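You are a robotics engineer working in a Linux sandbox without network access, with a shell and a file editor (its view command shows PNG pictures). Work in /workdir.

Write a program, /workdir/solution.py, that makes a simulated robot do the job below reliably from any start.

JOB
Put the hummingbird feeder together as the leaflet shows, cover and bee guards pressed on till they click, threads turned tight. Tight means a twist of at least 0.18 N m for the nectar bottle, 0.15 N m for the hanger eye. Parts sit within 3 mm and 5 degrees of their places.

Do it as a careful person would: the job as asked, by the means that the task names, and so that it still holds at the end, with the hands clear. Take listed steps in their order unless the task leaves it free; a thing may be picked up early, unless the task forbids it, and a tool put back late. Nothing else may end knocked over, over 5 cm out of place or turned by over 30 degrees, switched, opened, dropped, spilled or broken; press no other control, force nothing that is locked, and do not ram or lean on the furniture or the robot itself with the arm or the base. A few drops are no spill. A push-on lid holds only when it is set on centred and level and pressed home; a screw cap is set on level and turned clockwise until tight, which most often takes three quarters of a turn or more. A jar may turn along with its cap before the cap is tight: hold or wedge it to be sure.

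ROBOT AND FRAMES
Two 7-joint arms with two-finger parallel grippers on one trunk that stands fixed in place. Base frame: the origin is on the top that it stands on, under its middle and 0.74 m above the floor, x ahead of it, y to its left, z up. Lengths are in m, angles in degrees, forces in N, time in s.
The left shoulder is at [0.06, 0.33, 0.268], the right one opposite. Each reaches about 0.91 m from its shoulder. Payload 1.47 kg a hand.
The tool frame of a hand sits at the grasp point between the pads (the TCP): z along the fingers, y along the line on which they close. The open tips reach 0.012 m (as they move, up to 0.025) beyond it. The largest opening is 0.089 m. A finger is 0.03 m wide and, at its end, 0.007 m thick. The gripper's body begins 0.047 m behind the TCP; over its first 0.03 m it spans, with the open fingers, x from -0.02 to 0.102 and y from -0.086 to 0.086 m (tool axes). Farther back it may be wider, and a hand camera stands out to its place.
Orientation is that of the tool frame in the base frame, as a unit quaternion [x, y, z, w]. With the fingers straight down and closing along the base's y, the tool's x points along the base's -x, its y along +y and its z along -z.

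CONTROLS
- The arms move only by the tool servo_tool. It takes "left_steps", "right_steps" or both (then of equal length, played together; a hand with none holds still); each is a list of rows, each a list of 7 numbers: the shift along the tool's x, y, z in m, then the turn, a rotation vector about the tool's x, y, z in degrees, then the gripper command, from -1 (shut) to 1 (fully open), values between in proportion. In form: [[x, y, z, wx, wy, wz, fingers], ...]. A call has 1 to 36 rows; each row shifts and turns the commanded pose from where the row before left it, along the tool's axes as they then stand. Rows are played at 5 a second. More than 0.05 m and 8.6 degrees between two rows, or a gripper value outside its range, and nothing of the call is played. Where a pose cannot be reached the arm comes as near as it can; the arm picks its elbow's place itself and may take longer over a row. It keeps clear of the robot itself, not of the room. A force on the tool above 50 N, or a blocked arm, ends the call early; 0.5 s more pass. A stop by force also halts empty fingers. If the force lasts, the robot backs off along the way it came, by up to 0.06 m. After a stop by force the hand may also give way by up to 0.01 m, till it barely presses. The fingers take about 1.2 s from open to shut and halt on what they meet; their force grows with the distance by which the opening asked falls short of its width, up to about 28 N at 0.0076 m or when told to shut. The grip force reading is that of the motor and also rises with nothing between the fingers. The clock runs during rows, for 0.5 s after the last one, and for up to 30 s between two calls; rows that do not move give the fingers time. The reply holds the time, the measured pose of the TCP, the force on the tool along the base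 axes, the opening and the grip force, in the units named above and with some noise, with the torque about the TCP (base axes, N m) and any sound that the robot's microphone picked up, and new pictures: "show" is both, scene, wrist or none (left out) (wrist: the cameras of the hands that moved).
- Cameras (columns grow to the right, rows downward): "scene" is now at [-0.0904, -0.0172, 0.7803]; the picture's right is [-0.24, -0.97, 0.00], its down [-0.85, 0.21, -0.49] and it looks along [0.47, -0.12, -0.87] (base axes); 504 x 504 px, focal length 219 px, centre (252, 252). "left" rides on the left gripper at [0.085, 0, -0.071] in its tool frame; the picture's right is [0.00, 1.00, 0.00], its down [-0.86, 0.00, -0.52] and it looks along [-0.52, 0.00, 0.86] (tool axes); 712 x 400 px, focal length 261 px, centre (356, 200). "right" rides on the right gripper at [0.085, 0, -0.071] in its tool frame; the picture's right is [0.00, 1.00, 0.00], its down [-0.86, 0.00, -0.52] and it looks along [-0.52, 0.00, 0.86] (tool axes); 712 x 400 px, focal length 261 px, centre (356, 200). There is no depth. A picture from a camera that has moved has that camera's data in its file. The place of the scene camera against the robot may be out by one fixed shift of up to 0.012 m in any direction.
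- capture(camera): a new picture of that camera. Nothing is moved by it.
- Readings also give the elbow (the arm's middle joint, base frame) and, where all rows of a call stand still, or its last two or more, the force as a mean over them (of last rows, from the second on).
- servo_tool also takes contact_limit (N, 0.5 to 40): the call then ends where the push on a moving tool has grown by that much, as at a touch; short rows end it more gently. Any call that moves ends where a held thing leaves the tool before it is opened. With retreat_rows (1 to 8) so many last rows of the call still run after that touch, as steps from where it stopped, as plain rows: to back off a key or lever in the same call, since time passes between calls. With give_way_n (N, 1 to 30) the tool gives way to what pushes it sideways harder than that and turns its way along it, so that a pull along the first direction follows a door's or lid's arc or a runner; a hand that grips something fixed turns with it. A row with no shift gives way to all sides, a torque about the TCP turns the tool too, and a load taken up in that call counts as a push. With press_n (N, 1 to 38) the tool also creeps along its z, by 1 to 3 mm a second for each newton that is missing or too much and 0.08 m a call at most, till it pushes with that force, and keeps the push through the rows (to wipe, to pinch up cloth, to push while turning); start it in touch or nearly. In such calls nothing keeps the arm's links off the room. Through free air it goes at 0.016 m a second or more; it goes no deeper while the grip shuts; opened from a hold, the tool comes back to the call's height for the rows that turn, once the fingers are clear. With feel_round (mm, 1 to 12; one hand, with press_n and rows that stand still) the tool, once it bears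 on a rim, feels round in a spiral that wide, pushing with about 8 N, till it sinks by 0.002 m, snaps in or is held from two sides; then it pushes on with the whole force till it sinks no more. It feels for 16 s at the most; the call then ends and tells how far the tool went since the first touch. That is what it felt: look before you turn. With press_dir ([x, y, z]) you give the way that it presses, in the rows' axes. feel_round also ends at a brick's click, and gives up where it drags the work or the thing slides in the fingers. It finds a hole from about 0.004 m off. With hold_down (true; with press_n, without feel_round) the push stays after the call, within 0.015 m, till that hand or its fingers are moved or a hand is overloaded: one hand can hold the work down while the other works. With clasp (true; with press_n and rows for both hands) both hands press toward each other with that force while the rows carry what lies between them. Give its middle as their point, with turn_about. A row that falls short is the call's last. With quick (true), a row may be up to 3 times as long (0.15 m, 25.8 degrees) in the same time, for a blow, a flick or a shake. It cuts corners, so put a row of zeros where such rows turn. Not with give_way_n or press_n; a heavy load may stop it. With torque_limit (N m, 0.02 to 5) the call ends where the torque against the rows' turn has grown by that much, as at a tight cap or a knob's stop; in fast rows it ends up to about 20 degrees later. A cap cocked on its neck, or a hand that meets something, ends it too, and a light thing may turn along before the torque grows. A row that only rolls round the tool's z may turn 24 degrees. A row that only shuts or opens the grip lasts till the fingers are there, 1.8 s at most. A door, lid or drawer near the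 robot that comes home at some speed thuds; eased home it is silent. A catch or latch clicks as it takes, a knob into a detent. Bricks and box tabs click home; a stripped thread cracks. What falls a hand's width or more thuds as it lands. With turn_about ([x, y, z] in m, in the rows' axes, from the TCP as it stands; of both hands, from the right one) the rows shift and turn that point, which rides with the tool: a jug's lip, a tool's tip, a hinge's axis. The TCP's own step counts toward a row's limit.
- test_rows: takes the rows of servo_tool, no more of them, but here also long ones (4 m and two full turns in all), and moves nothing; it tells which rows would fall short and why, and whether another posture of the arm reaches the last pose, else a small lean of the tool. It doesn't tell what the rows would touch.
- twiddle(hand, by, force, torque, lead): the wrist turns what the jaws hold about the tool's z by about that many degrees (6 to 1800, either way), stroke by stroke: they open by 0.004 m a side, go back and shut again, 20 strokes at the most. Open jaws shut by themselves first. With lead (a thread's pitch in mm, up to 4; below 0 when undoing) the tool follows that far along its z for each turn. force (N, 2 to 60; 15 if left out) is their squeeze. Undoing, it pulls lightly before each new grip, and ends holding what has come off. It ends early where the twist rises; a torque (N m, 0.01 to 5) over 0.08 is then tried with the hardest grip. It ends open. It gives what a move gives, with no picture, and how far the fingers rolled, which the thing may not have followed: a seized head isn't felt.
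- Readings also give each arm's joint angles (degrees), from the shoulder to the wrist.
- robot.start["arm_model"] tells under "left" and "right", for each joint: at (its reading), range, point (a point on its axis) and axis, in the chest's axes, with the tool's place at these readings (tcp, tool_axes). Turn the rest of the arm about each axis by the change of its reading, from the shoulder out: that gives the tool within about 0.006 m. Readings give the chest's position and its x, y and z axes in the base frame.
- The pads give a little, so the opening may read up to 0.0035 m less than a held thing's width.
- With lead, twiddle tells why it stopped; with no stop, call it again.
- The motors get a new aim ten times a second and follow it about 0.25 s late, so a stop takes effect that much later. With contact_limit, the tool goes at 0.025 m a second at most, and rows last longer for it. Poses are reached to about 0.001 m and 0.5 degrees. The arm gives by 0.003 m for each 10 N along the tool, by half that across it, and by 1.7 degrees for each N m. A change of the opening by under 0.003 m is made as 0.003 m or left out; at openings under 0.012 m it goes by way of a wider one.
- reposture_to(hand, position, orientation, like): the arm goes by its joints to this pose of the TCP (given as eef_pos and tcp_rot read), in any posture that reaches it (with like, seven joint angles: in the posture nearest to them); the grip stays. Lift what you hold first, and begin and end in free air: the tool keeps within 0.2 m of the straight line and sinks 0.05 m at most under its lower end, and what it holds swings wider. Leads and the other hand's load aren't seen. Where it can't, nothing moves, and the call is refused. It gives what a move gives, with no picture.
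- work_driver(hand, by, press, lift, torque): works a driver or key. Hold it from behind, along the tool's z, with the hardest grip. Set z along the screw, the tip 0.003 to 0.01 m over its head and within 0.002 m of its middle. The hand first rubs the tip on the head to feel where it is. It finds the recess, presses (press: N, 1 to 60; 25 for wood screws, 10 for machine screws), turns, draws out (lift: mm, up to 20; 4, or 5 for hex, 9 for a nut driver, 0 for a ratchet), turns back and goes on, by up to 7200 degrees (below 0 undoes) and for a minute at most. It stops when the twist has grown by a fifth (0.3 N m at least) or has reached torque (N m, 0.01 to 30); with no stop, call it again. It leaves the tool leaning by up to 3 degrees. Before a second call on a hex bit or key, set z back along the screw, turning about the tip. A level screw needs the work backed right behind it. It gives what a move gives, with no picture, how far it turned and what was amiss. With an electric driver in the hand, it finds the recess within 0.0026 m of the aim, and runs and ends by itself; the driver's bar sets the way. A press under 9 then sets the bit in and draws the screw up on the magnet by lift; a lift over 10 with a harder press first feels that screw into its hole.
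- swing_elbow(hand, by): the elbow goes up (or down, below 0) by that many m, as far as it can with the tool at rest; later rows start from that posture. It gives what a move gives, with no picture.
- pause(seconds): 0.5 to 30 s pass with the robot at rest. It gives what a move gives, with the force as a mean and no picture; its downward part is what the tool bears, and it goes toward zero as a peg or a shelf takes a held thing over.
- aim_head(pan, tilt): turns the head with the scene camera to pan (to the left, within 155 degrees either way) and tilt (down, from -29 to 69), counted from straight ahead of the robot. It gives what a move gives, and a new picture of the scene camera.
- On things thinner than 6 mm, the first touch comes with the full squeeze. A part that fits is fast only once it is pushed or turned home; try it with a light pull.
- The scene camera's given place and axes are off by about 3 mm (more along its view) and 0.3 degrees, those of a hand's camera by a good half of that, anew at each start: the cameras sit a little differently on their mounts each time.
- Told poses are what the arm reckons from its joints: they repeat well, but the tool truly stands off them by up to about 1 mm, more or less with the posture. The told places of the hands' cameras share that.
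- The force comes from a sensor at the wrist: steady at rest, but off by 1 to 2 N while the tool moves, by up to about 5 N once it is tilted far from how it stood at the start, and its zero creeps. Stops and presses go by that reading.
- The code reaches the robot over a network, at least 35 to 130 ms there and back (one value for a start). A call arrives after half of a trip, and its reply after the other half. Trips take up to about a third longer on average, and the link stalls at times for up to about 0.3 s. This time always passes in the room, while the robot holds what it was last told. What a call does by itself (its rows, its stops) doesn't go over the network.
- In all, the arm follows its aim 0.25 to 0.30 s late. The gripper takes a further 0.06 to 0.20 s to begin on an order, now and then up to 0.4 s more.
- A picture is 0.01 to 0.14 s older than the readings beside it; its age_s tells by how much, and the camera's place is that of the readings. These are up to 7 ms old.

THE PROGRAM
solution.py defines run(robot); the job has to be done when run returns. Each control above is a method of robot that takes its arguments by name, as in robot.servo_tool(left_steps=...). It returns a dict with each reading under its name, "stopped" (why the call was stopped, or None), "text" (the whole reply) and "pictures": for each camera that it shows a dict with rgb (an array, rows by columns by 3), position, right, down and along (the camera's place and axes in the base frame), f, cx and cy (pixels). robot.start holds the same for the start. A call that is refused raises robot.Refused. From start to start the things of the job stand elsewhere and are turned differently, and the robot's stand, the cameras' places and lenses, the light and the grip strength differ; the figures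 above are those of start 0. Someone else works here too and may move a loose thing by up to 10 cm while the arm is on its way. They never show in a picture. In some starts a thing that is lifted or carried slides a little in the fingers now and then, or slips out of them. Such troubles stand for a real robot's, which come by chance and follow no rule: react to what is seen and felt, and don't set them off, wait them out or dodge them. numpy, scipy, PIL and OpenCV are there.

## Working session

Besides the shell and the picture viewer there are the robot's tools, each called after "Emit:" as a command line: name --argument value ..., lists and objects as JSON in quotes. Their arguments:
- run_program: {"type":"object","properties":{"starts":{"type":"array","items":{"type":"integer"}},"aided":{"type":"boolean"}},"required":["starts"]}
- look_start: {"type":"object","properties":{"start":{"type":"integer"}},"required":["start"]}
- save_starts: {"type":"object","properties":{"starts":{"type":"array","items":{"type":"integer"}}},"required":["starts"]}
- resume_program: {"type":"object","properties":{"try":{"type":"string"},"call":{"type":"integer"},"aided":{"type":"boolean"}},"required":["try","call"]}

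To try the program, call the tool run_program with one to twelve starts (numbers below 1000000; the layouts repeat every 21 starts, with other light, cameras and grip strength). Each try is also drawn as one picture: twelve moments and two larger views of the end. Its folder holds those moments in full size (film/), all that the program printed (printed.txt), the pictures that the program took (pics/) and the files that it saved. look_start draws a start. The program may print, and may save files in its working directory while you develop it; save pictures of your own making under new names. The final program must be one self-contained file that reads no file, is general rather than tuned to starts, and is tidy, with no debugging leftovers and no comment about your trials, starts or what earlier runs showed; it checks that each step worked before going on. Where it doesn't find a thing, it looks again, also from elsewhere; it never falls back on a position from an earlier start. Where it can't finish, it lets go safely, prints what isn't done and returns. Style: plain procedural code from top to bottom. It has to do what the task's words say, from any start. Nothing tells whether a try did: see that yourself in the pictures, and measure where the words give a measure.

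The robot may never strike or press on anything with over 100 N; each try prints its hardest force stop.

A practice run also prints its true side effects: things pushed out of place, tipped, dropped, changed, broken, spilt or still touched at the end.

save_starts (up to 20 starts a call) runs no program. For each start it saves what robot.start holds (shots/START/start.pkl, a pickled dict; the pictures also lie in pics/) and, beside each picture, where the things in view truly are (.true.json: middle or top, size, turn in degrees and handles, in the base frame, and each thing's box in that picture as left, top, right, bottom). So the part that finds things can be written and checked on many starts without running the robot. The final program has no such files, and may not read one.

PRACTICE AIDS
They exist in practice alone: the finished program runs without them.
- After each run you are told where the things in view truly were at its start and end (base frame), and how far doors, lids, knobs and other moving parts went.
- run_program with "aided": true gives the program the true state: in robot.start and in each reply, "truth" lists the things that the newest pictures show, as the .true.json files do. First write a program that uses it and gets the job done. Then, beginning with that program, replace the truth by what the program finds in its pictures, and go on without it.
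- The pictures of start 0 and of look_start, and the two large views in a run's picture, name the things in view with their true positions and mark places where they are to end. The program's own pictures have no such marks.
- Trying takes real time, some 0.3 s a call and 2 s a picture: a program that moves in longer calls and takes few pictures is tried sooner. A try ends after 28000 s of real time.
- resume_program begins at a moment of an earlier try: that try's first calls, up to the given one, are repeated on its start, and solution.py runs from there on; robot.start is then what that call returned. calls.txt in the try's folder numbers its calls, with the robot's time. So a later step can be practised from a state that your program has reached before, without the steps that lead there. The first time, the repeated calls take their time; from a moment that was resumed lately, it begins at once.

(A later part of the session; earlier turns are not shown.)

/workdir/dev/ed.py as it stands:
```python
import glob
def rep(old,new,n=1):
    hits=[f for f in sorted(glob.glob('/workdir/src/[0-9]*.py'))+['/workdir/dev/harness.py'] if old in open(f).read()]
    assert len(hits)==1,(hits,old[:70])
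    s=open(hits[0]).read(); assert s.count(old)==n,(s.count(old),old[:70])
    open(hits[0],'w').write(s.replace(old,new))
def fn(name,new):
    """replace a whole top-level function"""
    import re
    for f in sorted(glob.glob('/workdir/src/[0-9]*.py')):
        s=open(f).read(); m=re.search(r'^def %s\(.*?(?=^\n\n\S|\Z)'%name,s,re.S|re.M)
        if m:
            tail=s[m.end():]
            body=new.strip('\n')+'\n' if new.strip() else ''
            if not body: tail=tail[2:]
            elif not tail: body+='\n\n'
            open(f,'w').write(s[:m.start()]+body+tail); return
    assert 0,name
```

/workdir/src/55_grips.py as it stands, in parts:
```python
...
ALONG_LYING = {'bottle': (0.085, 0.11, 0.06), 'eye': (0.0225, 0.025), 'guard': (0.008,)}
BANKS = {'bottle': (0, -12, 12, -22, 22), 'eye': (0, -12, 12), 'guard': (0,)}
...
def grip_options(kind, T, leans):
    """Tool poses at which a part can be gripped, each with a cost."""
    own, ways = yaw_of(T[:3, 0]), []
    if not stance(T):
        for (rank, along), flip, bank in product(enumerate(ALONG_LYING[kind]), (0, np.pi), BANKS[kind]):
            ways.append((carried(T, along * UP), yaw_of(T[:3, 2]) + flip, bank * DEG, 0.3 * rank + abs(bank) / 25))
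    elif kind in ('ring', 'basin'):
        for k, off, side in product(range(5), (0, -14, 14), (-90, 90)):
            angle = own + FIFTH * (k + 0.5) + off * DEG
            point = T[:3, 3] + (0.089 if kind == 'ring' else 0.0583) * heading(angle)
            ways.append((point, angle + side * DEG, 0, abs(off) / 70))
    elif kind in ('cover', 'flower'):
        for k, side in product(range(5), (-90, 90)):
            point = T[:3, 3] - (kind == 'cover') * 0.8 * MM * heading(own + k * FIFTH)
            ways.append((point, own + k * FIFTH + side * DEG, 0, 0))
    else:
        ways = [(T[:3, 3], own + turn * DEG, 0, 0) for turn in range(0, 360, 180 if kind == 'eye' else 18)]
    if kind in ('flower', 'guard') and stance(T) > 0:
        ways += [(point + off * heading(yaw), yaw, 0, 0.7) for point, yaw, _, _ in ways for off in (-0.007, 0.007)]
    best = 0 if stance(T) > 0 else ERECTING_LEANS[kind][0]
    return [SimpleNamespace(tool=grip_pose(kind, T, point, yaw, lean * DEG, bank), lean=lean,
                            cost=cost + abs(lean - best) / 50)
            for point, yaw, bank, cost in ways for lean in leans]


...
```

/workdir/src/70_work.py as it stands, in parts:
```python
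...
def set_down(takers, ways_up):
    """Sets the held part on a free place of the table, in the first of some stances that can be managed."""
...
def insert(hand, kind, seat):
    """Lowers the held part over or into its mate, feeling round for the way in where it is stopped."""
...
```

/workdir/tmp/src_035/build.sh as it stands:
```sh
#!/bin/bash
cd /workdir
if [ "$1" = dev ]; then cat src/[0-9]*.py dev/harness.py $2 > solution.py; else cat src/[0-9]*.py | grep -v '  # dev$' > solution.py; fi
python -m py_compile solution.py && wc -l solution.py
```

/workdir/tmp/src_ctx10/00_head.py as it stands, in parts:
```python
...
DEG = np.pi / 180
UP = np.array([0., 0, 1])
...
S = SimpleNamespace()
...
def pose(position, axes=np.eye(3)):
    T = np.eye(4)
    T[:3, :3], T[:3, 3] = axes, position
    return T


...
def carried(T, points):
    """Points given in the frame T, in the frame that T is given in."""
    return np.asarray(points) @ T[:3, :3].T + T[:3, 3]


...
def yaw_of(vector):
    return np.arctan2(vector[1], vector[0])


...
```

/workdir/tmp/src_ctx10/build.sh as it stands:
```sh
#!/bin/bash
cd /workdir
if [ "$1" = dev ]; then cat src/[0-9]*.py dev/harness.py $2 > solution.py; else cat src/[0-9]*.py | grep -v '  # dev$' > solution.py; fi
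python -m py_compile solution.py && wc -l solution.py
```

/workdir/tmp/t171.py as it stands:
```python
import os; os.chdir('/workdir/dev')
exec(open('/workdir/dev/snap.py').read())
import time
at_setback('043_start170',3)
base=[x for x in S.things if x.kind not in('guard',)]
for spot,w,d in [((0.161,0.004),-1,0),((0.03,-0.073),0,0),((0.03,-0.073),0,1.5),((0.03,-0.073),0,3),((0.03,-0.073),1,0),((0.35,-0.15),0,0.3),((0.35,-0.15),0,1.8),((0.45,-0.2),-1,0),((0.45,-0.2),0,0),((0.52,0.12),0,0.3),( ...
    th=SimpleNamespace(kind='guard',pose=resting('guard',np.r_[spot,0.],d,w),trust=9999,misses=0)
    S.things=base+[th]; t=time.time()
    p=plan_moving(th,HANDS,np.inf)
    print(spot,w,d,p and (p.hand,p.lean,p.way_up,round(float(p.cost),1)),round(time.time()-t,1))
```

```bash
cd /workdir; cat > tmp/ed2.py <<'EOF'
import sys; sys.path.insert(0,'dev')
from ed import *
rep('''        for (rank, along), flip, bank in product(enumerate(ALONG_LYING[kind]), (0, np.pi), BANKS[kind]):
            ways.append((carried(T, along * UP), yaw_of(T[:3, 2]) + flip, bank * DEG, 0.3 * rank + abs(bank) / 25))''',
'''        turns = np.arange(0, 360, 90 if kind == 'guard' else 180) * DEG
        for (rank, along), turn, bank in product(enumerate(ALONG_LYING[kind]), turns, BANKS[kind]):
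            ways.append((carried(T, along * UP), yaw_of(T[:3, 2]) + turn, bank * DEG, 0.3 * rank + abs(bank) / 25))''')
EOF
python tmp/ed2.py; src/build.sh dev; python tmp/t171.py; src/build.sh dev dev/drop.py
```

```text
2380 solution.py
(0.161, 0.004) -1 0 ('left', 62, 0, 0.6) 4.0
(0.03, -0.073) 0 0 None 0.7
(0.03, -0.073) 0 1.5 None 0.7
(0.03, -0.073) 0 3 None 0.6
(0.03, -0.073) 1 0 ('left', -18, 1, 2.5) 9.4
(0.35, -0.15) 0 0.3 ('left', 15, 0, 1.1) 3.4
(0.35, -0.15) 0 1.8 ('left', 30, 0, 1.0) 10.5
(0.45, -0.2) -1 0 ('left', 62, 0, 1.0) 3.7
(0.45, -0.2) 0 0 ('left', 62, 0, 1.0) 1.8
(0.52, 0.12) 0 0.3 ('left', 30, 0, 0.8) 4.9
(-0.005, 0.22) -1 0 ('left', 62, 0, 1.2) 3.3
(-0.005, 0.22) 0 0 ('left', 62, 0, 1.1) 1.7
(-0.005, 0.22) 0 1.5 ('left', 62, 0, 1.2) 1.8
2407 solution.py
```

Emit:
run_program --starts '[177,178,179,180,181,182,183,184,185,186,187,188]' --aided true

```text
start 177: the program ran to its end; ended at 1084 s after 724 calls; force stops 0; side effects: feeder hanger is still touched; picture: runs/044_start177/film.png
truly, at the start (base frame, m): feeder basin middle [0.411, 0.197, 0.017], turned 24.0 degrees; perch ring middle [0.62, 0.078, 0.006], turned 178.0 degrees; feeder flower middle [0.758, 0.119, 0.004], turned 118.0 degrees; feeder flower middle [0.757, 0.055, 0.004], turned -177.0 degrees; feeder flower middle [0.705, 0.339, 0.004], turned -175.0 degrees; feeder flower middle [0.49, 0.342, 0.004], turned 153.0 degrees; ant moat middle [0.692, 0.227, 0.007], turned 110.0 degrees; feeder cover middle [0.305, -0.075, 0.018], turned 4.0 degrees; nectar bottle middle [0.012, 0.205, 0.026], turned 143.0 degrees; hanger eye middle [0.105, -0.03, 0.011], turned 140.0 degrees; leaflet middle [0.661, -0.165, 0.133], turned 171.0 degrees
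truly, at the end (base frame, m): feeder basin middle [0.412, 0.195, 0.017], turned 20.0 degrees; perch ring middle [0.411, 0.195, 0.014], turned -69.0 degrees; feeder flower middle [0.41, 0.24, 0.042], turned -105.0 degrees; feeder flower middle [0.368, 0.207, 0.042], turned -177.0 degrees; feeder flower middle [0.455, 0.211, 0.042], turned -178.0 degrees; feeder flower middle [0.441, 0.16, 0.042], turned 111.0 degrees; feeder flower middle [0.387, 0.157, 0.042], turned 111.0 degrees; ant moat middle [0.412, 0.195, 0.18], turned 64.0 degrees; feeder cover middle [0.412, 0.195, 0.041], turned 75.0 degrees; bee guard middle [0.41, 0.241, 0.053], turned 39.0 degrees; bee guard middle [0.441, 0.159, 0.053], turned 8.0 degrees; bee guard middle [0.387, 0.157, 0.053], turned -93.0 degrees; bee guard middle [0.368, 0.207, 0.053], turned -110.0 degrees; bee guard middle [0.455, 0.211, 0.053], turned 135.0 degrees; nectar bottle middle [0.412, 0.195, 0.113], turned 143.0 degrees; hanger eye middle [0.418, 0.21, 0.257], turned 60.0 degrees
Setback: the cover slipped.
Setback: the guard slipped.
Setback: the guard slipped.
Setback: the guard lies otherwise than it seemed.
Setback: the eye slipped.
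Setback: the eye does not go on.
Traceback (most recent call last):
  File "solution.py", line 2376, in run
    try: _run(_Robot(robot))
         ~~~~^^^^^^^^^^^^^^^
  File "solution.py", line 2296, in run
    if not persist(lambda: mount(kind), 15):
           ~~~~~~~^^^^^^^^^^^^^^^^^^^^^^^^^
  File "solution.py", line 2243, in persist
    recover()
    ~~~~~~~^^
  File "solution.py", line 2365, in g
    try: return f(*a,**k)
                ~^^^^^^^^
  File "solution.py", line 2231, in recover
    set_down([S.held.hand], [1] * (S.held.pose[2, 2] < -0.2) + [S.held.way_up])
                            ~~~~^~~~~~~~~~~~~~~~~~~~~~~~~~~~
TypeError: can't multiply sequence by non-int of type 'numpy.bool'

t 1084.1 calls 724 pics 78 cpu 57

start 178: the program ran to its end; ended at 1200 s after 831 calls; force stops 0; side effects: none; picture: runs/044_start178/film.png
truly, at the start (base frame, m): feeder basin middle [0.309, 0.127, 0.017], turned 174.0 degrees; perch ring middle [0.519, 0.132, 0.006], turned -178.0 degrees; feeder flower middle [0.598, 0.267, 0.004], turned 131.0 degrees; feeder flower middle [0.786, 0.217, 0.004], turned 38.0 degrees; feeder flower middle [0.426, 0.348, 0.004], turned 28.0 degrees; feeder flower middle [0.36, 0.247, 0.004], turned 88.0 degrees; ant moat middle [0.669, 0.072, 0.007], turned -91.0 degrees; feeder cover middle [-0.11, 0.262, 0.018], turned -48.0 degrees; nectar bottle middle [-0.177, 0.059, 0.026], turned 90.0 degrees; hanger eye middle [0.151, 0.19, 0.011], turned -64.0 degrees; leaflet middle [0.497, -0.129, 0.133], turned 176.0 degrees
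truly, at the end (base frame, m): feeder basin middle [0.308, 0.125, 0.017], turned 174.0 degrees; perch ring middle [0.308, 0.126, 0.014], turned 174.0 degrees; feeder flower middle [0.338, 0.16, 0.042], turned 102.0 degrees; feeder flower middle [0.263, 0.116, 0.042], turned 67.0 degrees; feeder flower middle [0.322, 0.173, 0.047], turned 54.0 degrees; feeder flower middle [0.304, 0.079, 0.042], turned 66.0 degrees; feeder flower middle [0.35, 0.107, 0.042], turned 66.0 degrees; ant moat middle [0.669, 0.072, 0.007], turned -91.0 degrees; feeder cover middle [0.308, 0.125, 0.041], turned 174.0 degrees; bee guard middle [-0.003, 0.14, 0.007], turned -61.0 degrees; bee guard middle [0.149, 0.041, 0.007], turned -152.0 degrees; bee guard middle [0.278, 0.368, 0.007], turned 83.0 degrees; bee guard middle [0.267, 0.266, 0.007], turned -120.0 degrees; bee guard middle [0.19, 0.28, 0.007], turned 154.0 degrees; nectar bottle middle [0.5, 0.124, 0.076], turned 17.0 degrees; hanger eye middle [0.151, 0.19, 0.011], turned -64.0 degrees
Setback: the cover slipped.
Setback: the flower slipped.
Setback: the flower slipped.
Setback: the flower is nowhere to be seen.
Setback: the flower is nowhere to be seen.
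Setback: the flower is nowhere to be seen.
Setback: the flower is nowhere to be seen.
Setback: the flower cannot be gripped from above.
Setback: the flower is nowhere to be seen.
Not done: flower, guard, guard, guard, guard, guard, bottle, moat, eye
t 1200.0 calls 831 pics 221 cpu 81

start 179: the program ran to its end; ended at 1036 s after 736 calls; force stops 0; side effects: none; picture: runs/044_start179/film.png
truly, at the start (base frame, m): feeder basin middle [0.476, -0.186, 0.017], turned -19.0 degrees; perch ring middle [0.277, -0.114, 0.006], turned 5.0 degrees; feeder flower middle [0.309, -0.32, 0.004], turned 78.0 degrees; feeder flower middle [0.359, -0.38, 0.004], turned -50.0 degrees; feeder flower middle [0.448, -0.34, 0.004], turned -39.0 degrees; feeder flower middle [0.44, -0.062, 0.004], turned -50.0 degrees; feeder flower middle [0.204, -0.253, 0.004], turned 83.0 degrees; ant moat middle [0.077, -0.192, 0.007], turned -2.0 degrees; feeder cover middle [0.698, -0.036, 0.018], turned 99.0 degrees; bee guard middle [0.714, -0.241, 0.007], turned 80.0 degrees; bee guard middle [0.545, -0.362, 0.007], turned 94.0 degrees; bee guard middle [0.574, -0.064, 0.007], turned -162.0 degrees; bee guard middle [0.746, -0.144, 0.007], turned 91.0 degrees; bee guard middle [0.496, -0.343, 0.007], turned -31.0 degrees; nectar bottle middle [0.871, -0.058, 0.026], turned 78.0 degrees; hanger eye middle [0.619, -0.294, 0.011], turned -24.0 degrees
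truly, at the end (base frame, m): feeder basin middle [0.471, -0.186, 0.017], turned -28.0 degrees; perch ring middle [0.471, -0.186, 0.014], turned -52.0 degrees; feeder flower middle [0.507, -0.157, 0.042], turned 56.0 degrees; feeder flower middle [0.425, -0.188, 0.042], turned -88.0 degrees; feeder flower middle [0.51, -0.212, 0.042], turned -88.0 degrees; feeder flower middle [0.459, -0.231, 0.042], turned -87.0 degrees; feeder flower middle [0.455, -0.143, 0.042], turned 128.0 degrees; ant moat middle [0.471, -0.187, 0.18], turned 63.0 degrees; feeder cover middle [0.471, -0.186, 0.041], turned 165.0 degrees; bee guard middle [0.51, -0.211, 0.053], turned 34.0 degrees; bee guard middle [0.507, -0.157, 0.053], turned 132.0 degrees; bee guard middle [0.455, -0.143, 0.053], turned -170.0 degrees; bee guard middle [0.459, -0.231, 0.053], turned 85.0 degrees; bee guard middle [0.425, -0.189, 0.053], turned -4.0 degrees; nectar bottle middle [0.471, -0.186, 0.113], turned -176.0 degrees; hanger eye middle [0.471, -0.186, 0.204], turned 76.0 degrees
Setback: the grip on the cover is 10 mm wide.
Setback: the flower slipped.
Setback: the flower slipped.
Setback: the guard slipped.
Setback: the guard slipped.
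Setback: the guard lies otherwise than it seemed.
Setback: the moat slipped.
The feeder is assembled.
t 1036.2 calls 736 pics 83 cpu 58

start 180: the program ran to its end; ended at 263 s after 186 calls; force stops 0; side effects: feeder flower is still touched; picture: runs/044_start180/film.png
truly, at the start (base frame, m): feeder basin middle [0.217, 0.192, 0.017], turned 179.0 degrees; perch ring middle [0.238, -0.035, 0.006], turned 179.0 degrees; feeder flower middle [0.399, -0.023, 0.004], turned 11.0 degrees; feeder flower middle [0.031, -0.147, 0.004], turned 162.0 degrees; feeder flower middle [0.206, -0.217, 0.004], turned 83.0 degrees; feeder flower middle [0.379, 0.079, 0.004], turned -122.0 degrees; feeder flower middle [0.089, 0.17, 0.004], turned 13.0 degrees; ant moat middle [0.345, -0.295, 0.007], turned 48.0 degrees; feeder cover middle [0.241, 0.373, 0.018], turned 66.0 degrees; bee guard middle [0.403, 0.15, 0.007], turned 158.0 degrees; bee guard middle [0.369, 0.452, 0.007], turned -119.0 degrees; nectar bottle middle [0.28, 0.525, 0.026], turned -163.0 degrees; hanger eye middle [0.397, 0.278, 0.011], turned -68.0 degrees
truly, at the end (base frame, m): feeder basin middle [0.217, 0.193, 0.017], turned 180.0 degrees; perch ring middle [0.217, 0.192, 0.014], turned 6.0 degrees; feeder flower middle [0.259, 0.212, 0.042], turned 42.0 degrees; feeder flower middle [0.031, -0.147, 0.004], turned 162.0 degrees; feeder flower middle [0.206, -0.217, 0.004], turned 83.0 degrees; feeder flower middle [0.172, 0.202, 0.099], turned -102.0 degrees; feeder flower middle [0.176, 0.176, 0.042], turned -9.0 degrees; ant moat middle [0.345, -0.295, 0.007], turned 48.0 degrees; feeder cover middle [0.217, 0.193, 0.041], turned 78.0 degrees; bee guard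 middle [0.079, 0.427, 0.007], turned -40.0 degrees; bee guard middle [0.147, 0.555, 0.007], turned -58.0 degrees; bee guard middle [0.125, 0.616, 0.007], turned 47.0 degrees; bee guard middle [0.369, 0.452, 0.007], turned -119.0 degrees; nectar bottle middle [0.28, 0.525, 0.026], turned -163.0 degrees; hanger eye middle [0.397, 0.278, 0.011], turned -68.0 degrees; leaflet middle [-0.169, -0.021, 0.133], turned 86.0 degrees
Setback: the flower slipped.
Setback: the flower slipped.
Setback: the flower did not go home.
Traceback (most recent call last):
  File "solution.py", line 2376, in run
    try: _run(_Robot(robot))
         ~~~~^^^^^^^^^^^^^^^
  File "solution.py", line 2296, in run
    if not persist(lambda: mount(kind), 15):
           ~~~~~~~^^^^^^^^^^^^^^^^^^^^^^^^^
  File "solution.py", line 2243, in persist
    recover()
    ~~~~~~~^^
  File "solution.py", line 2365, in g
    try: return f(*a,**k)
                ~^^^^^^^^
  File "solution.py", line 2231, in recover
    set_down([S.held.hand], [1] * (S.held.pose[2, 2] < -0.2) + [S.held.way_up])
                            ~~~~^~~~~~~~~~~~~~~~~~~~~~~~~~~~
TypeError: can't multiply sequence by non-int of type 'numpy.bool'

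t 263.2 calls 186 pics 31 cpu 15

start 181: the program ran to its end; ended at 792 s after 543 calls; force stops 0; side effects: none; picture: runs/044_start181/film.png
truly, at the start (base frame, m): feeder basin middle [0.394, -0.079, 0.017], turned -135.0 degrees; perch ring middle [0.522, -0.23, 0.006], turned -147.0 degrees; feeder flower middle [0.529, 0.039, 0.004], turned -86.0 degrees; feeder flower middle [0.702, -0.335, 0.004], turned -5.0 degrees; feeder flower middle [0.479, -0.018, 0.004], turned -27.0 degrees; feeder flower middle [0.731, -0.234, 0.004], turned 82.0 degrees; feeder flower middle [0.375, 0.118, 0.004], turned -131.0 degrees; ant moat middle [0.57, -0.421, 0.007], turned -160.0 degrees; feeder cover middle [0.128, -0.186, 0.018], turned 169.0 degrees; bee guard middle [0.318, 0.166, 0.007], turned -126.0 degrees; bee guard middle [0.444, 0.139, 0.007], turned 140.0 degrees; nectar bottle middle [0.252, 0.011, 0.026], turned -12.0 degrees; hanger eye middle [0.093, 0.05, 0.011], turned -27.0 degrees; leaflet middle [0.379, -0.514, 0.133], turned 139.0 degrees
truly, at the end (base frame, m): feeder basin middle [0.394, -0.078, 0.017], turned -135.0 degrees; perch ring middle [0.393, -0.079, 0.014], turned -43.0 degrees; feeder flower middle [0.425, -0.044, 0.042], turned -79.0 degrees; feeder flower middle [0.349, -0.088, 0.042], turned 66.0 degrees; feeder flower middle [0.436, -0.097, 0.042], turned -79.0 degrees; feeder flower middle [0.37, -0.038, 0.042], turned -79.0 degrees; feeder flower middle [0.388, -0.124, 0.042], turned -77.0 degrees; ant moat middle [0.581, -0.295, 0.007], turned -132.0 degrees; feeder cover middle [0.394, -0.078, 0.041], turned 102.0 degrees; bee guard middle [0.389, -0.124, 0.053], turned 174.0 degrees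; bee guard middle [0.424, -0.044, 0.053], turned 71.0 degrees; bee guard middle [0.349, -0.088, 0.053], turned -3.0 degrees; bee guard middle [0.436, -0.096, 0.053], turned 63.0 degrees; nectar bottle middle [0.394, -0.078, 0.113], turned 124.0 degrees; hanger eye middle [0.093, 0.05, 0.011], turned -27.0 degrees; leaflet middle [0.379, -0.514, 0.133], turned 139.0 degrees
Setback: the cover slipped.
Setback: the cover slipped.
Setback: the flower needs another grip.
Setback: the flower slipped.
Setback: the flower slipped.
Setback: the guard slipped.
Setback: the moat slipped.
Setback: the moat slipped.
Traceback (most recent call last):
  File "solution.py", line 2376, in run
    try: _run(_Robot(robot))
         ~~~~^^^^^^^^^^^^^^^
  File "solution.py", line 2296, in run
    if not persist(lambda: mount(kind), 15):
           ~~~~~~~^^^^^^^^^^^^^^^^^^^^^^^^^
  File "solution.py", line 2243, in persist
    recover()
    ~~~~~~~^^
  File "solution.py", line 2365, in g
    try: return f(*a,**k)
                ~^^^^^^^^
  File "solution.py", line 2231, in recover
    set_down([S.held.hand], [1] * (S.held.pose[2, 2] < -0.2) + [S.held.way_up])
                            ~~~~^~~~~~~~~~~~~~~~~~~~~~~~~~~~
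TypeError: can't multiply sequence by non-int of type 'numpy.bool'

t 792.4 calls 543 pics 70 cpu 47

start 182: the program ran to its end; ended at 77 s after 60 calls; force stops 0; side effects: feeder perch is still touched; picture: runs/044_start182/film.png
truly, at the start (base frame, m): feeder basin middle [0.403, -0.203, 0.017], turned -141.0 degrees; perch ring middle [0.569, -0.3, 0.006], turned -44.0 degrees; feeder flower middle [0.63, -0.475, 0.004], turned -162.0 degrees; feeder flower middle [0.598, -0.121, 0.004], turned 19.0 degrees; feeder flower middle [0.461, -0.075, 0.004], turned -94.0 degrees; feeder flower middle [0.671, -0.416, 0.004], turned 112.0 degrees; feeder flower middle [0.707, -0.344, 0.004], turned -99.0 degrees; ant moat middle [0.685, -0.165, 0.007], turned 50.0 degrees; feeder cover middle [0.248, -0.124, 0.018], turned -139.0 degrees; bee guard middle [0.514, -0.163, 0.007], turned -121.0 degrees; bee guard middle [0.381, 0.192, 0.007], turned 22.0 degrees; bee guard middle [0.656, -0.064, 0.007], turned -48.0 degrees; bee guard middle [0.299, 0.121, 0.007], turned -140.0 degrees; nectar bottle middle [0.171, 0.057, 0.026], turned 115.0 degrees; hanger eye middle [0.493, 0.064, 0.011], turned 23.0 degrees; leaflet middle [0.389, -0.526, 0.133], turned 135.0 degrees
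truly, at the end (base frame, m): feeder basin middle [0.403, -0.203, 0.017], turned -141.0 degrees; perch ring middle [0.538, -0.381, 0.116], turned -45.0 degrees; feeder flower middle [0.63, -0.475, 0.004], turned -162.0 degrees; feeder flower middle [0.598, -0.121, 0.004], turned 19.0 degrees; feeder flower middle [0.461, -0.075, 0.004], turned -94.0 degrees; feeder flower middle [0.671, -0.416, 0.004], turned 112.0 degrees; feeder flower middle [0.707, -0.344, 0.004], turned -99.0 degrees; ant moat middle [0.685, -0.165, 0.007], turned 50.0 degrees; feeder cover middle [0.248, -0.124, 0.018], turned -139.0 degrees; bee guard middle [0.514, -0.163, 0.007], turned -121.0 degrees; bee guard middle [0.236, 0.198, 0.007], turned -163.0 degrees; bee guard middle [0.381, 0.192, 0.007], turned 22.0 degrees; bee guard middle [0.656, -0.064, 0.007], turned -48.0 degrees; bee guard middle [0.299, 0.121, 0.007], turned -140.0 degrees; nectar bottle middle [0.171, 0.057, 0.026], turned 115.0 degrees; hanger eye middle [0.493, 0.064, 0.011], turned 23.0 degrees
Setback: the grip on the ring is 0 mm wide.
Setback: the ring cannot be mounted with this grip.
Traceback (most recent call last):
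  File "solution.py", line 2376, in run
    try: _run(_Robot(robot))
         ~~~~^^^^^^^^^^^^^^^
  File "solution.py", line 2296, in run
    if not persist(lambda: mount(kind), 15):
           ~~~~~~~^^^^^^^^^^^^^^^^^^^^^^^^^
  File "solution.py", line 2243, in persist
    recover()
    ~~~~~~~^^
  File "solution.py", line 2365, in g
    try: return f(*a,**k)
                ~^^^^^^^^
  File "solution.py", line 2231, in recover
    set_down([S.held.hand], [1] * (S.held.pose[2, 2] < -0.2) + [S.held.way_up])
                            ~~~~^~~~~~~~~~~~~~~~~~~~~~~~~~~~
TypeError: can't multiply sequence by non-int of type 'numpy.bool'

t 77.2 calls 60 pics 18 cpu 9

start 183: the program ran to its end; ended at 998 s after 682 calls; force stops 0; side effects: none; picture: runs/044_start183/film.png
truly, at the start (base frame, m): feeder basin middle [0.309, -0.188, 0.017], turned 44.0 degrees; perch ring middle [0.46, -0.339, 0.006], turned 135.0 degrees; feeder flower middle [0.454, -0.154, 0.004], turned 102.0 degrees; feeder flower middle [0.678, -0.368, 0.004], turned 78.0 degrees; feeder flower middle [0.562, -0.166, 0.004], turned -44.0 degrees; feeder flower middle [0.714, -0.246, 0.004], turned -44.0 degrees; feeder flower middle [0.651, -0.295, 0.004], turned -120.0 degrees; ant moat middle [0.528, -0.502, 0.007], turned -22.0 degrees; feeder cover middle [0.12, -0.09, 0.018], turned -45.0 degrees; bee guard middle [0.432, -0.198, 0.007], turned 119.0 degrees; bee guard middle [0.515, -0.067, 0.007], turned 169.0 degrees; bee guard middle [0.435, -0.053, 0.007], turned 55.0 degrees; bee guard middle [0.381, 0.048, 0.007], turned -153.0 degrees; nectar bottle middle [0.139, 0.132, 0.026], turned -38.0 degrees; hanger eye middle [0.325, -0.008, 0.011], turned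 -139.0 degrees; leaflet middle [0.318, -0.589, 0.133], turned 116.0 degrees
truly, at the end (base frame, m): feeder basin middle [0.311, -0.189, 0.017], turned 33.0 degrees; perch ring middle [0.311, -0.188, 0.014], turned 114.0 degrees; feeder flower middle [0.27, -0.209, 0.042], turned 80.0 degrees; feeder flower middle [0.317, -0.234, 0.042], turned 80.0 degrees; feeder flower middle [0.356, -0.197, 0.042], turned -136.0 degrees; feeder flower middle [0.279, -0.156, 0.042], turned -64.0 degrees; feeder flower middle [0.332, -0.148, 0.042], turned 152.0 degrees; ant moat middle [0.31, -0.188, 0.18], turned 157.0 degrees; feeder cover middle [0.311, -0.189, 0.041], turned -27.0 degrees; bee guard middle [0.278, -0.156, 0.053], turned 74.0 degrees; bee guard middle [0.332, -0.148, 0.053], turned 100.0 degrees; bee guard middle [0.318, -0.234, 0.053], turned -59.0 degrees; bee guard middle [0.356, -0.196, 0.053], turned 34.0 degrees; bee guard middle [0.27, -0.21, 0.053], turned -175.0 degrees; nectar bottle middle [0.311, -0.189, 0.113], turned 131.0 degrees; hanger eye middle [0.311, -0.189, 0.204], turned 87.0 degrees
Setback: the flower slipped.
Setback: the flower slipped.
Setback: the bottle slipped.
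Setback: the moat slipped.
Setback: the eye slipped.
The feeder is assembled.
t 997.9 calls 682 pics 77 cpu 62

start 184: the program ran to its end; ended at 856 s after 551 calls; force stops 0; side effects: none; picture: runs/044_start184/film.png
truly, at the start (base frame, m): feeder basin middle [0.2, -0.152, 0.017], turned 101.0 degrees; perch ring middle [0.109, -0.496, 0.006], turned 6.0 degrees; feeder flower middle [0.274, -0.661, 0.004], turned -10.0 degrees; feeder flower middle [0.087, -0.218, 0.004], turned 158.0 degrees; feeder flower middle [0.131, -0.658, 0.004], turned -166.0 degrees; feeder flower middle [0.333, -0.475, 0.004], turned -115.0 degrees; feeder flower middle [0.186, -0.275, 0.004], turned -31.0 degrees; ant moat middle [0.269, -0.359, 0.007], turned 48.0 degrees; feeder cover middle [0.173, 0.046, 0.018], turned 171.0 degrees; bee guard middle [0.357, -0.191, 0.007], turned -2.0 degrees; bee guard middle [0.337, 0.016, 0.007], turned 79.0 degrees; nectar bottle middle [0.187, 0.21, 0.026], turned -24.0 degrees; hanger eye middle [0.051, 0.157, 0.011], turned -54.0 degrees
truly, at the end (base frame, m): feeder basin middle [0.198, -0.15, 0.017], turned 101.0 degrees; perch ring middle [0.198, -0.15, 0.014], turned -162.0 degrees; feeder flower middle [0.245, -0.15, 0.042], turned 18.0 degrees; feeder flower middle [0.109, -0.237, 0.004], turned -140.0 degrees; feeder flower middle [0.161, -0.123, 0.042], turned -162.0 degrees; feeder flower middle [0.161, -0.177, 0.042], turned 18.0 degrees; feeder flower middle [0.213, -0.106, 0.042], turned -54.0 degrees; ant moat middle [0.269, -0.359, 0.007], turned 48.0 degrees; feeder cover middle [0.198, -0.15, 0.041], turned 54.0 degrees; bee guard middle [0.285, 0.105, 0.007], turned 44.0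 degrees; bee guard middle [0.357, -0.191, 0.007], turned -2.0 degrees; bee guard middle [0.337, 0.016, 0.007], turned 79.0 degrees; bee guard middle [0.281, 0.02, 0.007], turned 163.0 degrees; nectar bottle middle [0.175, 0.15, 0.076], turned 7.0 degrees; hanger eye middle [0.051, 0.157, 0.011], turned -54.0 degrees; leaflet middle [-0.15, -0.421, 0.133], turned 88.0 degrees
Setback: the flower slipped.
Setback: the flower slipped.
Setback: the flower needs another grip.
Setback: the left arm did not get through.
Setback: the right arm did not get through.
Setback: the right arm did not get through.
Setback: the right arm did not get through.
Setback: the left arm did not get through.
Setback: the left arm did not get through.
Setback: the right arm did not get through.
Setback: the right arm did not get through.
Setback: the right arm did not get through.
Setback: the left arm did not get through.
Setback: the right arm did not get through.
Setback: the right arm did not get through.
Setback: the right arm did not get through.
Setback: the right arm did not get through.
Not done: flower, guard, guard, guard, guard, guard, bottle, moat, eye
t 856.3 calls 551 pics 69 cpu 139

start 185: the program ran to its end; ended at 1128 s after 869 calls; force stops 0; side effects: none; picture: runs/044_start185/film.png
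truly, at the start (base frame, m): feeder basin middle [0.381, -0.12, 0.017], turned 110.0 degrees; perch ring middle [0.578, -0.295, 0.006], turned 33.0 degrees; feeder flower middle [0.814, -0.269, 0.004], turned -10.0 degrees; feeder flower middle [0.626, -0.101, 0.004], turned -136.0 degrees; feeder flower middle [0.452, 0.031, 0.004], turned 153.0 degrees; feeder flower middle [0.557, -0.087, 0.004], turned 90.0 degrees; feeder flower middle [0.476, 0.097, 0.004], turned -123.0 degrees; ant moat middle [0.647, -0.477, 0.007], turned -60.0 degrees; feeder cover middle [0.171, -0.002, 0.018], turned -140.0 degrees; bee guard middle [0.503, -0.02, 0.007], turned 28.0 degrees; bee guard middle [0.427, 0.137, 0.007], turned 175.0 degrees; bee guard middle [0.399, 0.045, 0.007], turned -13.0 degrees; nectar bottle middle [0.03, 0.156, 0.026], turned 26.0 degrees; hanger eye middle [0.338, 0.047, 0.011], turned 155.0 degrees; leaflet middle [0.327, -0.462, 0.133], turned 131.0 degrees
truly, at the end (base frame, m): feeder basin middle [0.381, -0.121, 0.017], turned 109.0 degrees; perch ring middle [0.381, -0.121, 0.014], turned 29.0 degrees; feeder flower middle [0.375, -0.166, 0.042], turned 65.0 degrees; feeder flower middle [0.335, -0.129, 0.042], turned -80.0 degrees; feeder flower middle [0.422, -0.14, 0.042], turned 138.0 degrees; feeder flower middle [0.358, -0.081, 0.042], turned 137.0 degrees; feeder flower middle [0.412, -0.087, 0.042], turned -79.0 degrees; ant moat middle [0.647, -0.477, 0.007], turned -60.0 degrees; feeder cover middle [0.381, -0.121, 0.041], turned 173.0 degrees; bee guard middle [0.412, -0.087, 0.053], turned 126.0 degrees; bee guard middle [0.438, -0.104, 0.044], turned -63.0 degrees; bee guard middle [0.359, -0.08, 0.053], turned 110.0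 degrees; bee guard middle [0.375, -0.166, 0.053], turned -51.0 degrees; bee guard middle [0.336, -0.129, 0.053], turned -24.0 degrees; nectar bottle middle [0.525, -0.249, 0.076], turned 66.0 degrees; hanger eye middle [0.338, 0.047, 0.011], turned 155.0 degrees
Setback: the flower slipped.
Setback: the flower slipped.
Setback: the guard slipped.
Setback: the guard slipped.
Setback: the guard lies otherwise than it seemed.
Setback: the guard is nowhere to be seen.
Setback: the guard is nowhere to be seen.
Setback: the guard is nowhere to be seen.
Setback: the guard is nowhere to be seen.
Setback: the guard is nowhere to be seen.
Not done: guard, bottle, moat, eye
t 1127.6 calls 869 pics 225 cpu 81

start 186: the program ran to its end; ended at 514 s after 457 calls; force stops 0; side effects: none; picture: runs/044_start186/film.png
truly, at the start (base frame, m): feeder basin middle [0.392, -0.111, 0.017], turned -134.0 degrees; perch ring middle [0.504, -0.274, 0.006], turned -146.0 degrees; feeder flower middle [0.619, -0.408, 0.004], turned -133.0 degrees; feeder flower middle [0.663, -0.316, 0.004], turned 23.0 degrees; feeder flower middle [0.633, -0.159, 0.004], turned 64.0 degrees; feeder flower middle [0.524, -0.061, 0.004], turned -42.0 degrees; feeder flower middle [0.684, -0.242, 0.004], turned 18.0 degrees; ant moat middle [0.774, -0.264, 0.007], turned 32.0 degrees; feeder cover middle [0.283, 0.027, 0.018], turned 38.0 degrees; bee guard middle [0.338, 0.179, 0.007], turned -70.0 degrees; bee guard middle [0.444, 0.038, 0.007], turned 4.0 degrees; bee guard middle [0.482, -0.011, 0.007], turned 164.0 degrees; nectar bottle middle [0.183, 0.28, 0.026], turned 65.0 degrees; hanger eye middle [0.375, 0.227, 0.011], turned 167.0 degrees; leaflet middle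 [0.321, -0.519, 0.133], turned 150.0 degrees
truly, at the end (base frame, m): feeder basin middle [0.392, -0.112, 0.017], turned -134.0 degrees; perch ring middle [0.392, -0.112, 0.014], turned -141.0 degrees; feeder flower middle [0.619, -0.408, 0.004], turned -133.0 degrees; feeder flower middle [0.663, -0.316, 0.004], turned 23.0 degrees; feeder flower middle [0.633, -0.159, 0.004], turned 64.0 degrees; feeder flower middle [0.534, -0.049, 0.004], turned -54.0 degrees; feeder flower middle [0.684, -0.242, 0.004], turned 18.0 degrees; ant moat middle [0.774, -0.264, 0.007], turned 32.0 degrees; feeder cover middle [0.489, -0.127, 0.036], turned 11.0 degrees; bee guard middle [0.338, 0.179, 0.007], turned -70.0 degrees; bee guard middle [0.482, -0.011, 0.007], turned 164.0 degrees; bee guard middle [0.159, -0.101, 0.007], turned -54.0 degrees; bee guard middle [0.139, 0.13, 0.007], turned 78.0 degrees; nectar bottle middle [0.183, 0.28, 0.026], turned 65.0 degrees; hanger eye middle [0.375, 0.227, 0.011], turned 167.0 degrees; leaflet middle [0.321, -0.519, 0.133], turned 150.0 degrees
Setback: the cover slipped.
Setback: the cover is nowhere to be seen.
Setback: the cover is nowhere to be seen.
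Setback: the cover is nowhere to be seen.
Setback: the cover is nowhere to be seen.
Setback: the cover is nowhere to be seen.
Not done: cover, flower, flower, flower, flower, flower, guard, guard, guard, guard, guard, bottle, moat, eye
t 514.3 calls 457 pics 178 cpu 44

start 187: the program ran to its end; ended at 62 s after 49 calls; force stops 0; side effects: feeder perch is still touched; picture: runs/044_start187/film.png
truly, at the start (base frame, m): feeder basin middle [0.381, -0.106, 0.017], turned 132.0 degrees; perch ring middle [0.493, -0.278, 0.006], turned -133.0 degrees; feeder flower middle [0.742, -0.266, 0.004], turned -148.0 degrees; feeder flower middle [0.571, -0.122, 0.004], turned 108.0 degrees; feeder flower middle [0.533, -0.052, 0.004], turned 3.0 degrees; feeder flower middle [0.722, -0.346, 0.004], turned 62.0 degrees; feeder flower middle [0.645, -0.204, 0.004], turned 9.0 degrees; ant moat middle [0.594, -0.389, 0.007], turned 125.0 degrees; feeder cover middle [0.261, 0.032, 0.018], turned 53.0 degrees; bee guard middle [0.405, 0.145, 0.007], turned -86.0 degrees; bee guard middle [0.384, 0.193, 0.007], turned -53.0 degrees; bee guard middle [0.463, -0.016, 0.007], turned 46.0 degrees; bee guard middle [0.432, 0.06, 0.007], turned 33.0 degrees; nectar bottle middle [0.23, 0.269, 0.026], turned 106.0 degrees; hanger eye middle [0.107, 0.14, 0.011], turned 68.0 degrees; leaflet middle [0.4, -0.498, 0.133], turned 133.0 degrees
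truly, at the end (base frame, m): feeder basin middle [0.381, -0.106, 0.017], turned 132.0 degrees; perch ring middle [0.493, -0.276, 0.196], turned -133.0 degrees; feeder flower middle [0.742, -0.266, 0.004], turned -148.0 degrees; feeder flower middle [0.571, -0.122, 0.004], turned 108.0 degrees; feeder flower middle [0.533, -0.052, 0.004], turned 3.0 degrees; feeder flower middle [0.722, -0.346, 0.004], turned 62.0 degrees; feeder flower middle [0.645, -0.204, 0.004], turned 9.0 degrees; ant moat middle [0.594, -0.389, 0.007], turned 125.0 degrees; feeder cover middle [0.261, 0.032, 0.018], turned 53.0 degrees; bee guard middle [0.405, 0.145, 0.007], turned -86.0 degrees; bee guard middle [0.153, -0.02, 0.007], turned 134.0 degrees; bee guard middle [0.384, 0.193, 0.007], turned -53.0 degrees; bee guard middle [0.463, -0.016, 0.007], turned 46.0 degrees; bee guard middle [0.432, 0.06, 0.007], turned 33.0 degrees; nectar bottle middle [0.23, 0.269, 0.026], turned 106.0 degrees; hanger eye middle [0.107, 0.14, 0.011], turned 68.0 degrees
Setback: the ring cannot be mounted with this grip.
Traceback (most recent call last):
  File "solution.py", line 2376, in run
    try: _run(_Robot(robot))
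         ~~~~^^^^^^^^^^^^^^^
  File "solution.py", line 2296, in run
    if not persist(lambda: mount(kind), 15):
           ~~~~~~~^^^^^^^^^^^^^^^^^^^^^^^^^
  File "solution.py", line 2243, in persist
    recover()
    ~~~~~~~^^
  File "solution.py", line 2365, in g
    try: return f(*a,**k)
                ~^^^^^^^^
  File "solution.py", line 2231, in recover
    set_down([S.held.hand], [1] * (S.held.pose[2, 2] < -0.2) + [S.held.way_up])
                            ~~~~^~~~~~~~~~~~~~~~~~~~~~~~~~~~
TypeError: can't multiply sequence by non-int of type 'numpy.bool'

t 61.7 calls 49 pics 16 cpu 8

start 188: the program ran to its end; ended at 635 s after 426 calls; force stops 0; side effects: feeder guard is still touched; picture: runs/044_start188/film.png
truly, at the start (base frame, m): feeder basin middle [0.322, -0.166, 0.017], turned -48.0 degrees; perch ring middle [0.466, -0.308, 0.006], turned 148.0 degrees; feeder flower middle [0.67, -0.275, 0.004], turned 170.0 degrees; feeder flower middle [0.598, -0.396, 0.004], turned 79.0 degrees; feeder flower middle [0.735, -0.353, 0.004], turned -130.0 degrees; feeder flower middle [0.618, -0.124, 0.004], turned 94.0 degrees; feeder flower middle [0.47, -0.05, 0.004], turned 57.0 degrees; ant moat middle [0.556, -0.492, 0.007], turned 179.0 degrees; feeder cover middle [0.122, -0.128, 0.018], turned 41.0 degrees; bee guard middle [0.335, 0.013, 0.007], turned -71.0 degrees; bee guard middle [0.474, -0.11, 0.007], turned -115.0 degrees; bee guard middle [0.433, -0.085, 0.007], turned 37.0 degrees; nectar bottle middle [0.243, -0.003, 0.026], turned -44.0 degrees; hanger eye middle [0.149, 0.096, 0.011], turned 91.0 degrees; leaflet middle [0.239, -0.595, 0.133], turned 140.0 degrees
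truly, at the end (base frame, m): feeder basin middle [0.32, -0.164, 0.017], turned -48.0 degrees; perch ring middle [0.321, -0.164, 0.014], turned -137.0 degrees; feeder flower middle [0.361, -0.145, 0.042], turned 115.0 degrees; feeder flower middle [0.314, -0.118, 0.042], turned 115.0 degrees; feeder flower middle [0.274, -0.155, 0.042], turned -101.0 degrees; feeder flower middle [0.351, -0.198, 0.042], turned -173.0 degrees; feeder flower middle [0.297, -0.205, 0.042], turned 43.0 degrees; ant moat middle [0.556, -0.492, 0.007], turned 179.0 degrees; feeder cover middle [0.32, -0.164, 0.041], turned 79.0 degrees; bee guard middle [0.274, -0.156, 0.053], turned -118.0 degrees; bee guard middle [0.314, -0.119, 0.053], turned -126.0 degrees; bee guard middle [0.297, -0.205, 0.053], turned 22.0 degrees; bee guard middle [0.357, -0.138, 0.117], turned -145.0 degrees; nectar bottle middle [0.243, -0.003, 0.026], turned -44.0 degrees; hanger eye middle [0.149, 0.096, 0.011], turned 91.0 degrees
Setback: the ring slipped.
Setback: the flower slipped.
Setback: the flower slipped.
Setback: the fingers came down on something at the flower.
Setback: the guard slid in the fingers.
Traceback (most recent call last):
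  File "solution.py", line 2376, in run
    try: _run(_Robot(robot))
         ~~~~^^^^^^^^^^^^^^^
  File "solution.py", line 2296, in run
    if not persist(lambda: mount(kind), 15):
           ~~~~~~~^^^^^^^^^^^^^^^^^^^^^^^^^
  File "solution.py", line 2243, in persist
    recover()
    ~~~~~~~^^
  File "solution.py", line 2365, in g
    try: return f(*a,**k)
                ~^^^^^^^^
  File "solution.py", line 2231, in recover
    set_down([S.held.hand], [1] * (S.held.pose[2, 2] < -0.2) + [S.held.way_up])
                            ~~~~^~~~~~~~~~~~~~~~~~~~~~~~~~~~
TypeError: can't multiply sequence by non-int of type 'numpy.bool'

t 634.8 calls 426 pics 56 cpu 46
```

```bash
cd /workdir; python - <<'EOF'
import sys; sys.path.insert(0,'dev')
from ed import *
rep("set_down([S.held.hand], [1] * (S.held.pose[2, 2] < -0.2) + [S.held.way_up])","set_down([S.held.hand], [1, S.held.way_up] if S.held.pose[2, 2] < -0.2 else [S.held.way_up])")
EOF
for s in $(seq 177 188); do echo "== $s $(grep -m1 'believed feeder' runs/044_start$s/log.txt >/dev/null; grep -m1 '> mount ring' runs/044_start$s/log.txt | grep -o '(ba [-0-9 ]*)')"; grep -E "INJECT|NEW|SETBACK" runs/044_start$s/log.txt | grep -v "nowhere\|slipped\|did not get" | awk '{$2="";$3="";print}' | sed 's/INJECT/\nI/;s/NEW//;s/SETBACK/SB/' | tr '\n' ' ' | sed 's/ I /\n  I /g;s/  */ /g' | cut -c1-260; echo; done
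```

```text
== 177 (ba 41 20)
105.5 
 I cover [452.6,20.7,147.5] [11.2,13.9,2.4] 114.0 cover [450.,46.,18.] tilt 0 231.0 flower [575.,100.,4.] tilt 0 300.3 flower [325.,24.,4.] tilt 0 576.8 
 I guard [65.8,95.1,103.3] [-1.67,0.79,4.] 596.8 
 I guard [65.,95.,103.] [7.,-0.36,4.] 603.9 guard [73.,108.,8.] tilt 90 607.9 SB the guard lies otherwise than it seemed 665.4 bottle [324.,24.,76.] tilt 0 710.6 guard [225.,149.,7.] tilt 0 894.5 
 I eye [136.7,-18.5,101.1] [2.65,0.84,0.03] 901.7 eye [132.,-16.,11.] tilt 90 945.2 eye [324.,25.,27.] tilt 0 1082.9 SB the eye does not go on 

== 178 (ba 31 13)
119.3 
 I cover [-3.8,131.3,238.1] [13.8,-9.4,-6.7] 127.3 cover [-11.,125.,20.] tilt 1 171.7 cover [525.,150.,18.] tilt 0 224.4 
 I flower [528.9,220.1,131.8] [-15.3,-6.1,3.2] 231.8 flower [519.,220.,4.] tilt 180 265.3 flower [338.,160.,42.] tilt 180 313.7 
 I flower [333.7,179.7,127.9] [-14.1,-9.9,1.3] 321.1 flower [322.,173.,47.] tilt 24 406.6 flower [500.,124.,4.] tilt 0 648.6 bottle [500.,124.,76.] tilt 0 1075.6 SB the flower cannot be gripped from above 

== 179 (ba 48 -19)
95.5 SB the grip on the cover is 10 mm wide 98.7 cover [698.,25.,18.] tilt 0 129.4 cover [251.,-125.,18.] tilt 0 213.9 
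 I flower [204.7,-253.1,101.7] [-2.32,2.16,4.] 232.5 
 I flower [301.,-227.2,113.5] [15.8,8.2,2.3] 239.3 flower [320.,-215.,4.] tilt 0 448.8 
 I guard [547.8,-117.5,121.6] [-4.1,-6.65,1.48] 455.5 guard [597.,-71.,8.] tilt 90 468.1 
 I guard [745.8,-142.6,103.9] [2.04,-0.44,4.] 474.9 guard [541.,-76.,7.] tilt 0 480.5 SB the guard lies otherwise than it seemed 526.7 bottle [301.,-101.,76.] tilt 0 569.1 guard [170.,-120.,8.] tilt 90 616.3 guard [227.,-199.,7.] tilt 0 827.5 
 I moat [97.7,-182.3,104.7] [15.4,7.7,5.1] 835.0 moat [114.,-179.,7.] tilt 0 918.4 eye [300.,-100.,27.] tilt 0 

== 180 (ba 22 19)
94.3 leaflet [-169.,-21.,133.] tilt 0 122.8 cover [251.,-75.,18.] tilt 0 173.3 
 I flower [174.9,176.7,118.] [16.,-1.5,3.2] 225.5 
 I flower [352.2,114.4,110.] [-13.1,11.9,3.5] 232.5 flower [330.,155.,4.] tilt 0 263.2 SB the flower did not go home 

== 181 (ba 39 -8)
126.2 
 I cover [195.2,-180.5,141.9] [15.7,4.3,4.5] 133.4 cover [207.,-177.,18.] tilt 0 179.3 SB the flower needs another grip 225.3 
 I flower [528.1,39.6,101.1] [-5.35,1.13,4.] 232.6 flower [539.,7.,4.] tilt 0 359.8 
 I flower [730.2,-234.9,100.8] [-2.57,-2.35,4.] 366.8 flower [724.,-215.,4.] tilt 0 418.9 
 I guard [456.1,66.3,120.1] [0.2,-9.3,1.5] 426.7 guard [482.,112.,7.] tilt 0 667.2 bottle [475.,-250.,76.] tilt 0 772.5 
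 I moat [558.9,-312.6,147.2] [-8.1,14.5,6.8] 780.1 moat [577.,-296.,7.] tilt 0 

== 182 (ba 40 -20)
57.2 SB the grip on the ring is 0 mm wide 62.0 ring [541.,-381.,6.] tilt 0 77.2 SB the ring cannot be mounted with this grip 

== 183 (ba 31 -19)
169.1 
 I flower [562.3,-166.2,100.9] [-0.81,0.17,4.] 176.1 flower [567.,-178.,4.] tilt 180 197.5 
 I flower [566.5,-177.3,101.2] [-0.22,1.8,4.] 204.5 flower [525.,-127.,4.] tilt 0 541.6 guard [475.,-300.,7.] tilt 0 615.6 bottle [475.,-300.,76.] tilt 0 625.5 
 I bottle [475.7,-299.3,199.5] [1.55,-0.6,4.] 735.9 
 I moat [331.8,-220.2,257.] [-8.9,2.79,1.] 743.1 moat [383.,-358.,7.] tilt 0 798.1 
 I eye [321.5,-4.9,105.] [-7.06,1.12,4.] 804.9 eye [360.,-75.,11.] tilt 90 847.4 eye [475.,-300.,11.] tilt 90 878.5 eye [475.,-302.,27.] tilt 0 

== 184 (ba 20 -15)
48.1 leaflet [-150.,-421.,133.] tilt 0 184.9 
 I flower [132.1,-657.8,101.5] [-0.59,-4.5,4.] 191.8 flower [173.,-642.,4.] tilt 180 265.5 flower [161.,-123.,42.] tilt 180 301.1 
 I flower [136.7,-209.9,128.3] [7.91,2.64,7.13] 308.1 flower [109.,-237.,4.] tilt 0 386.5 SB the flower needs another grip 506.8 bottle [201.,-667.,26.] tilt 90 573.8 bottle [175.,150.,76.] tilt 0 

== 185 (ba 38 -12)
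292.6 
 I flower [788.,-273.2,109.5] [-8.46,0.27,3.15] 299.7 flower [783.,-274.,4.] tilt 0 313.4 
 I flower [782.2,-273.5,104.8] [5.25,-0.02,4.] 320.5 flower [786.,-281.,4.] tilt 0 354.2 flower [526.,-249.,4.] tilt 0 402.9 
 I guard [431.6,-117.6,134.5] [-9.2,-9.4,-0.] 410.0 guard [439.,-102.,44.] tilt 180 461.2 
 I guard [426.4,118.2,112.2] [-3.9,-17.,4.5] 468.4 guard [319.,76.,7.] tilt 180 473.9 SB the guard lies otherwise than it seemed 533.7 guard [498.,-277.,8.] tilt 88 567.2 guard [525.,-250.,7.] tilt 0 813.5 bottle [525.,-249.,76.] tilt 0 

== 186 (ba 39 -11)
107.1 
 I cover [478.7,-110.,154.8] [8.6,-12.9,1.9] 115.2 flower [534.,-49.,4.] tilt 0 115.2 cover [489.,-127.,36.] tilt 17 

== 187 (ba 38 -11)
59.1 SB the ring cannot be mounted with this grip 

== 188 (ba 32 -17)
59.3 
 I ring [474.5,-307.6,166.7] [-6.68,2.99,1.29] 66.3 ring [493.,-326.,6.] tilt 0 239.5 
 I flower [607.6,-199.2,168.] [-13.3,7.3,1.9] 246.7 flower [595.,-190.,4.] tilt 0 370.4 
 I flower [440.2,-87.9,123.9] [-8.8,-9.4,3.4] 377.6 flower [432.,-91.,13.] tilt 44 396.7 flower [434.,-109.,4.] tilt 0 406.8 SB the fingers came down on something at the flower 634.8 SB the guard slid in the fingers 
```

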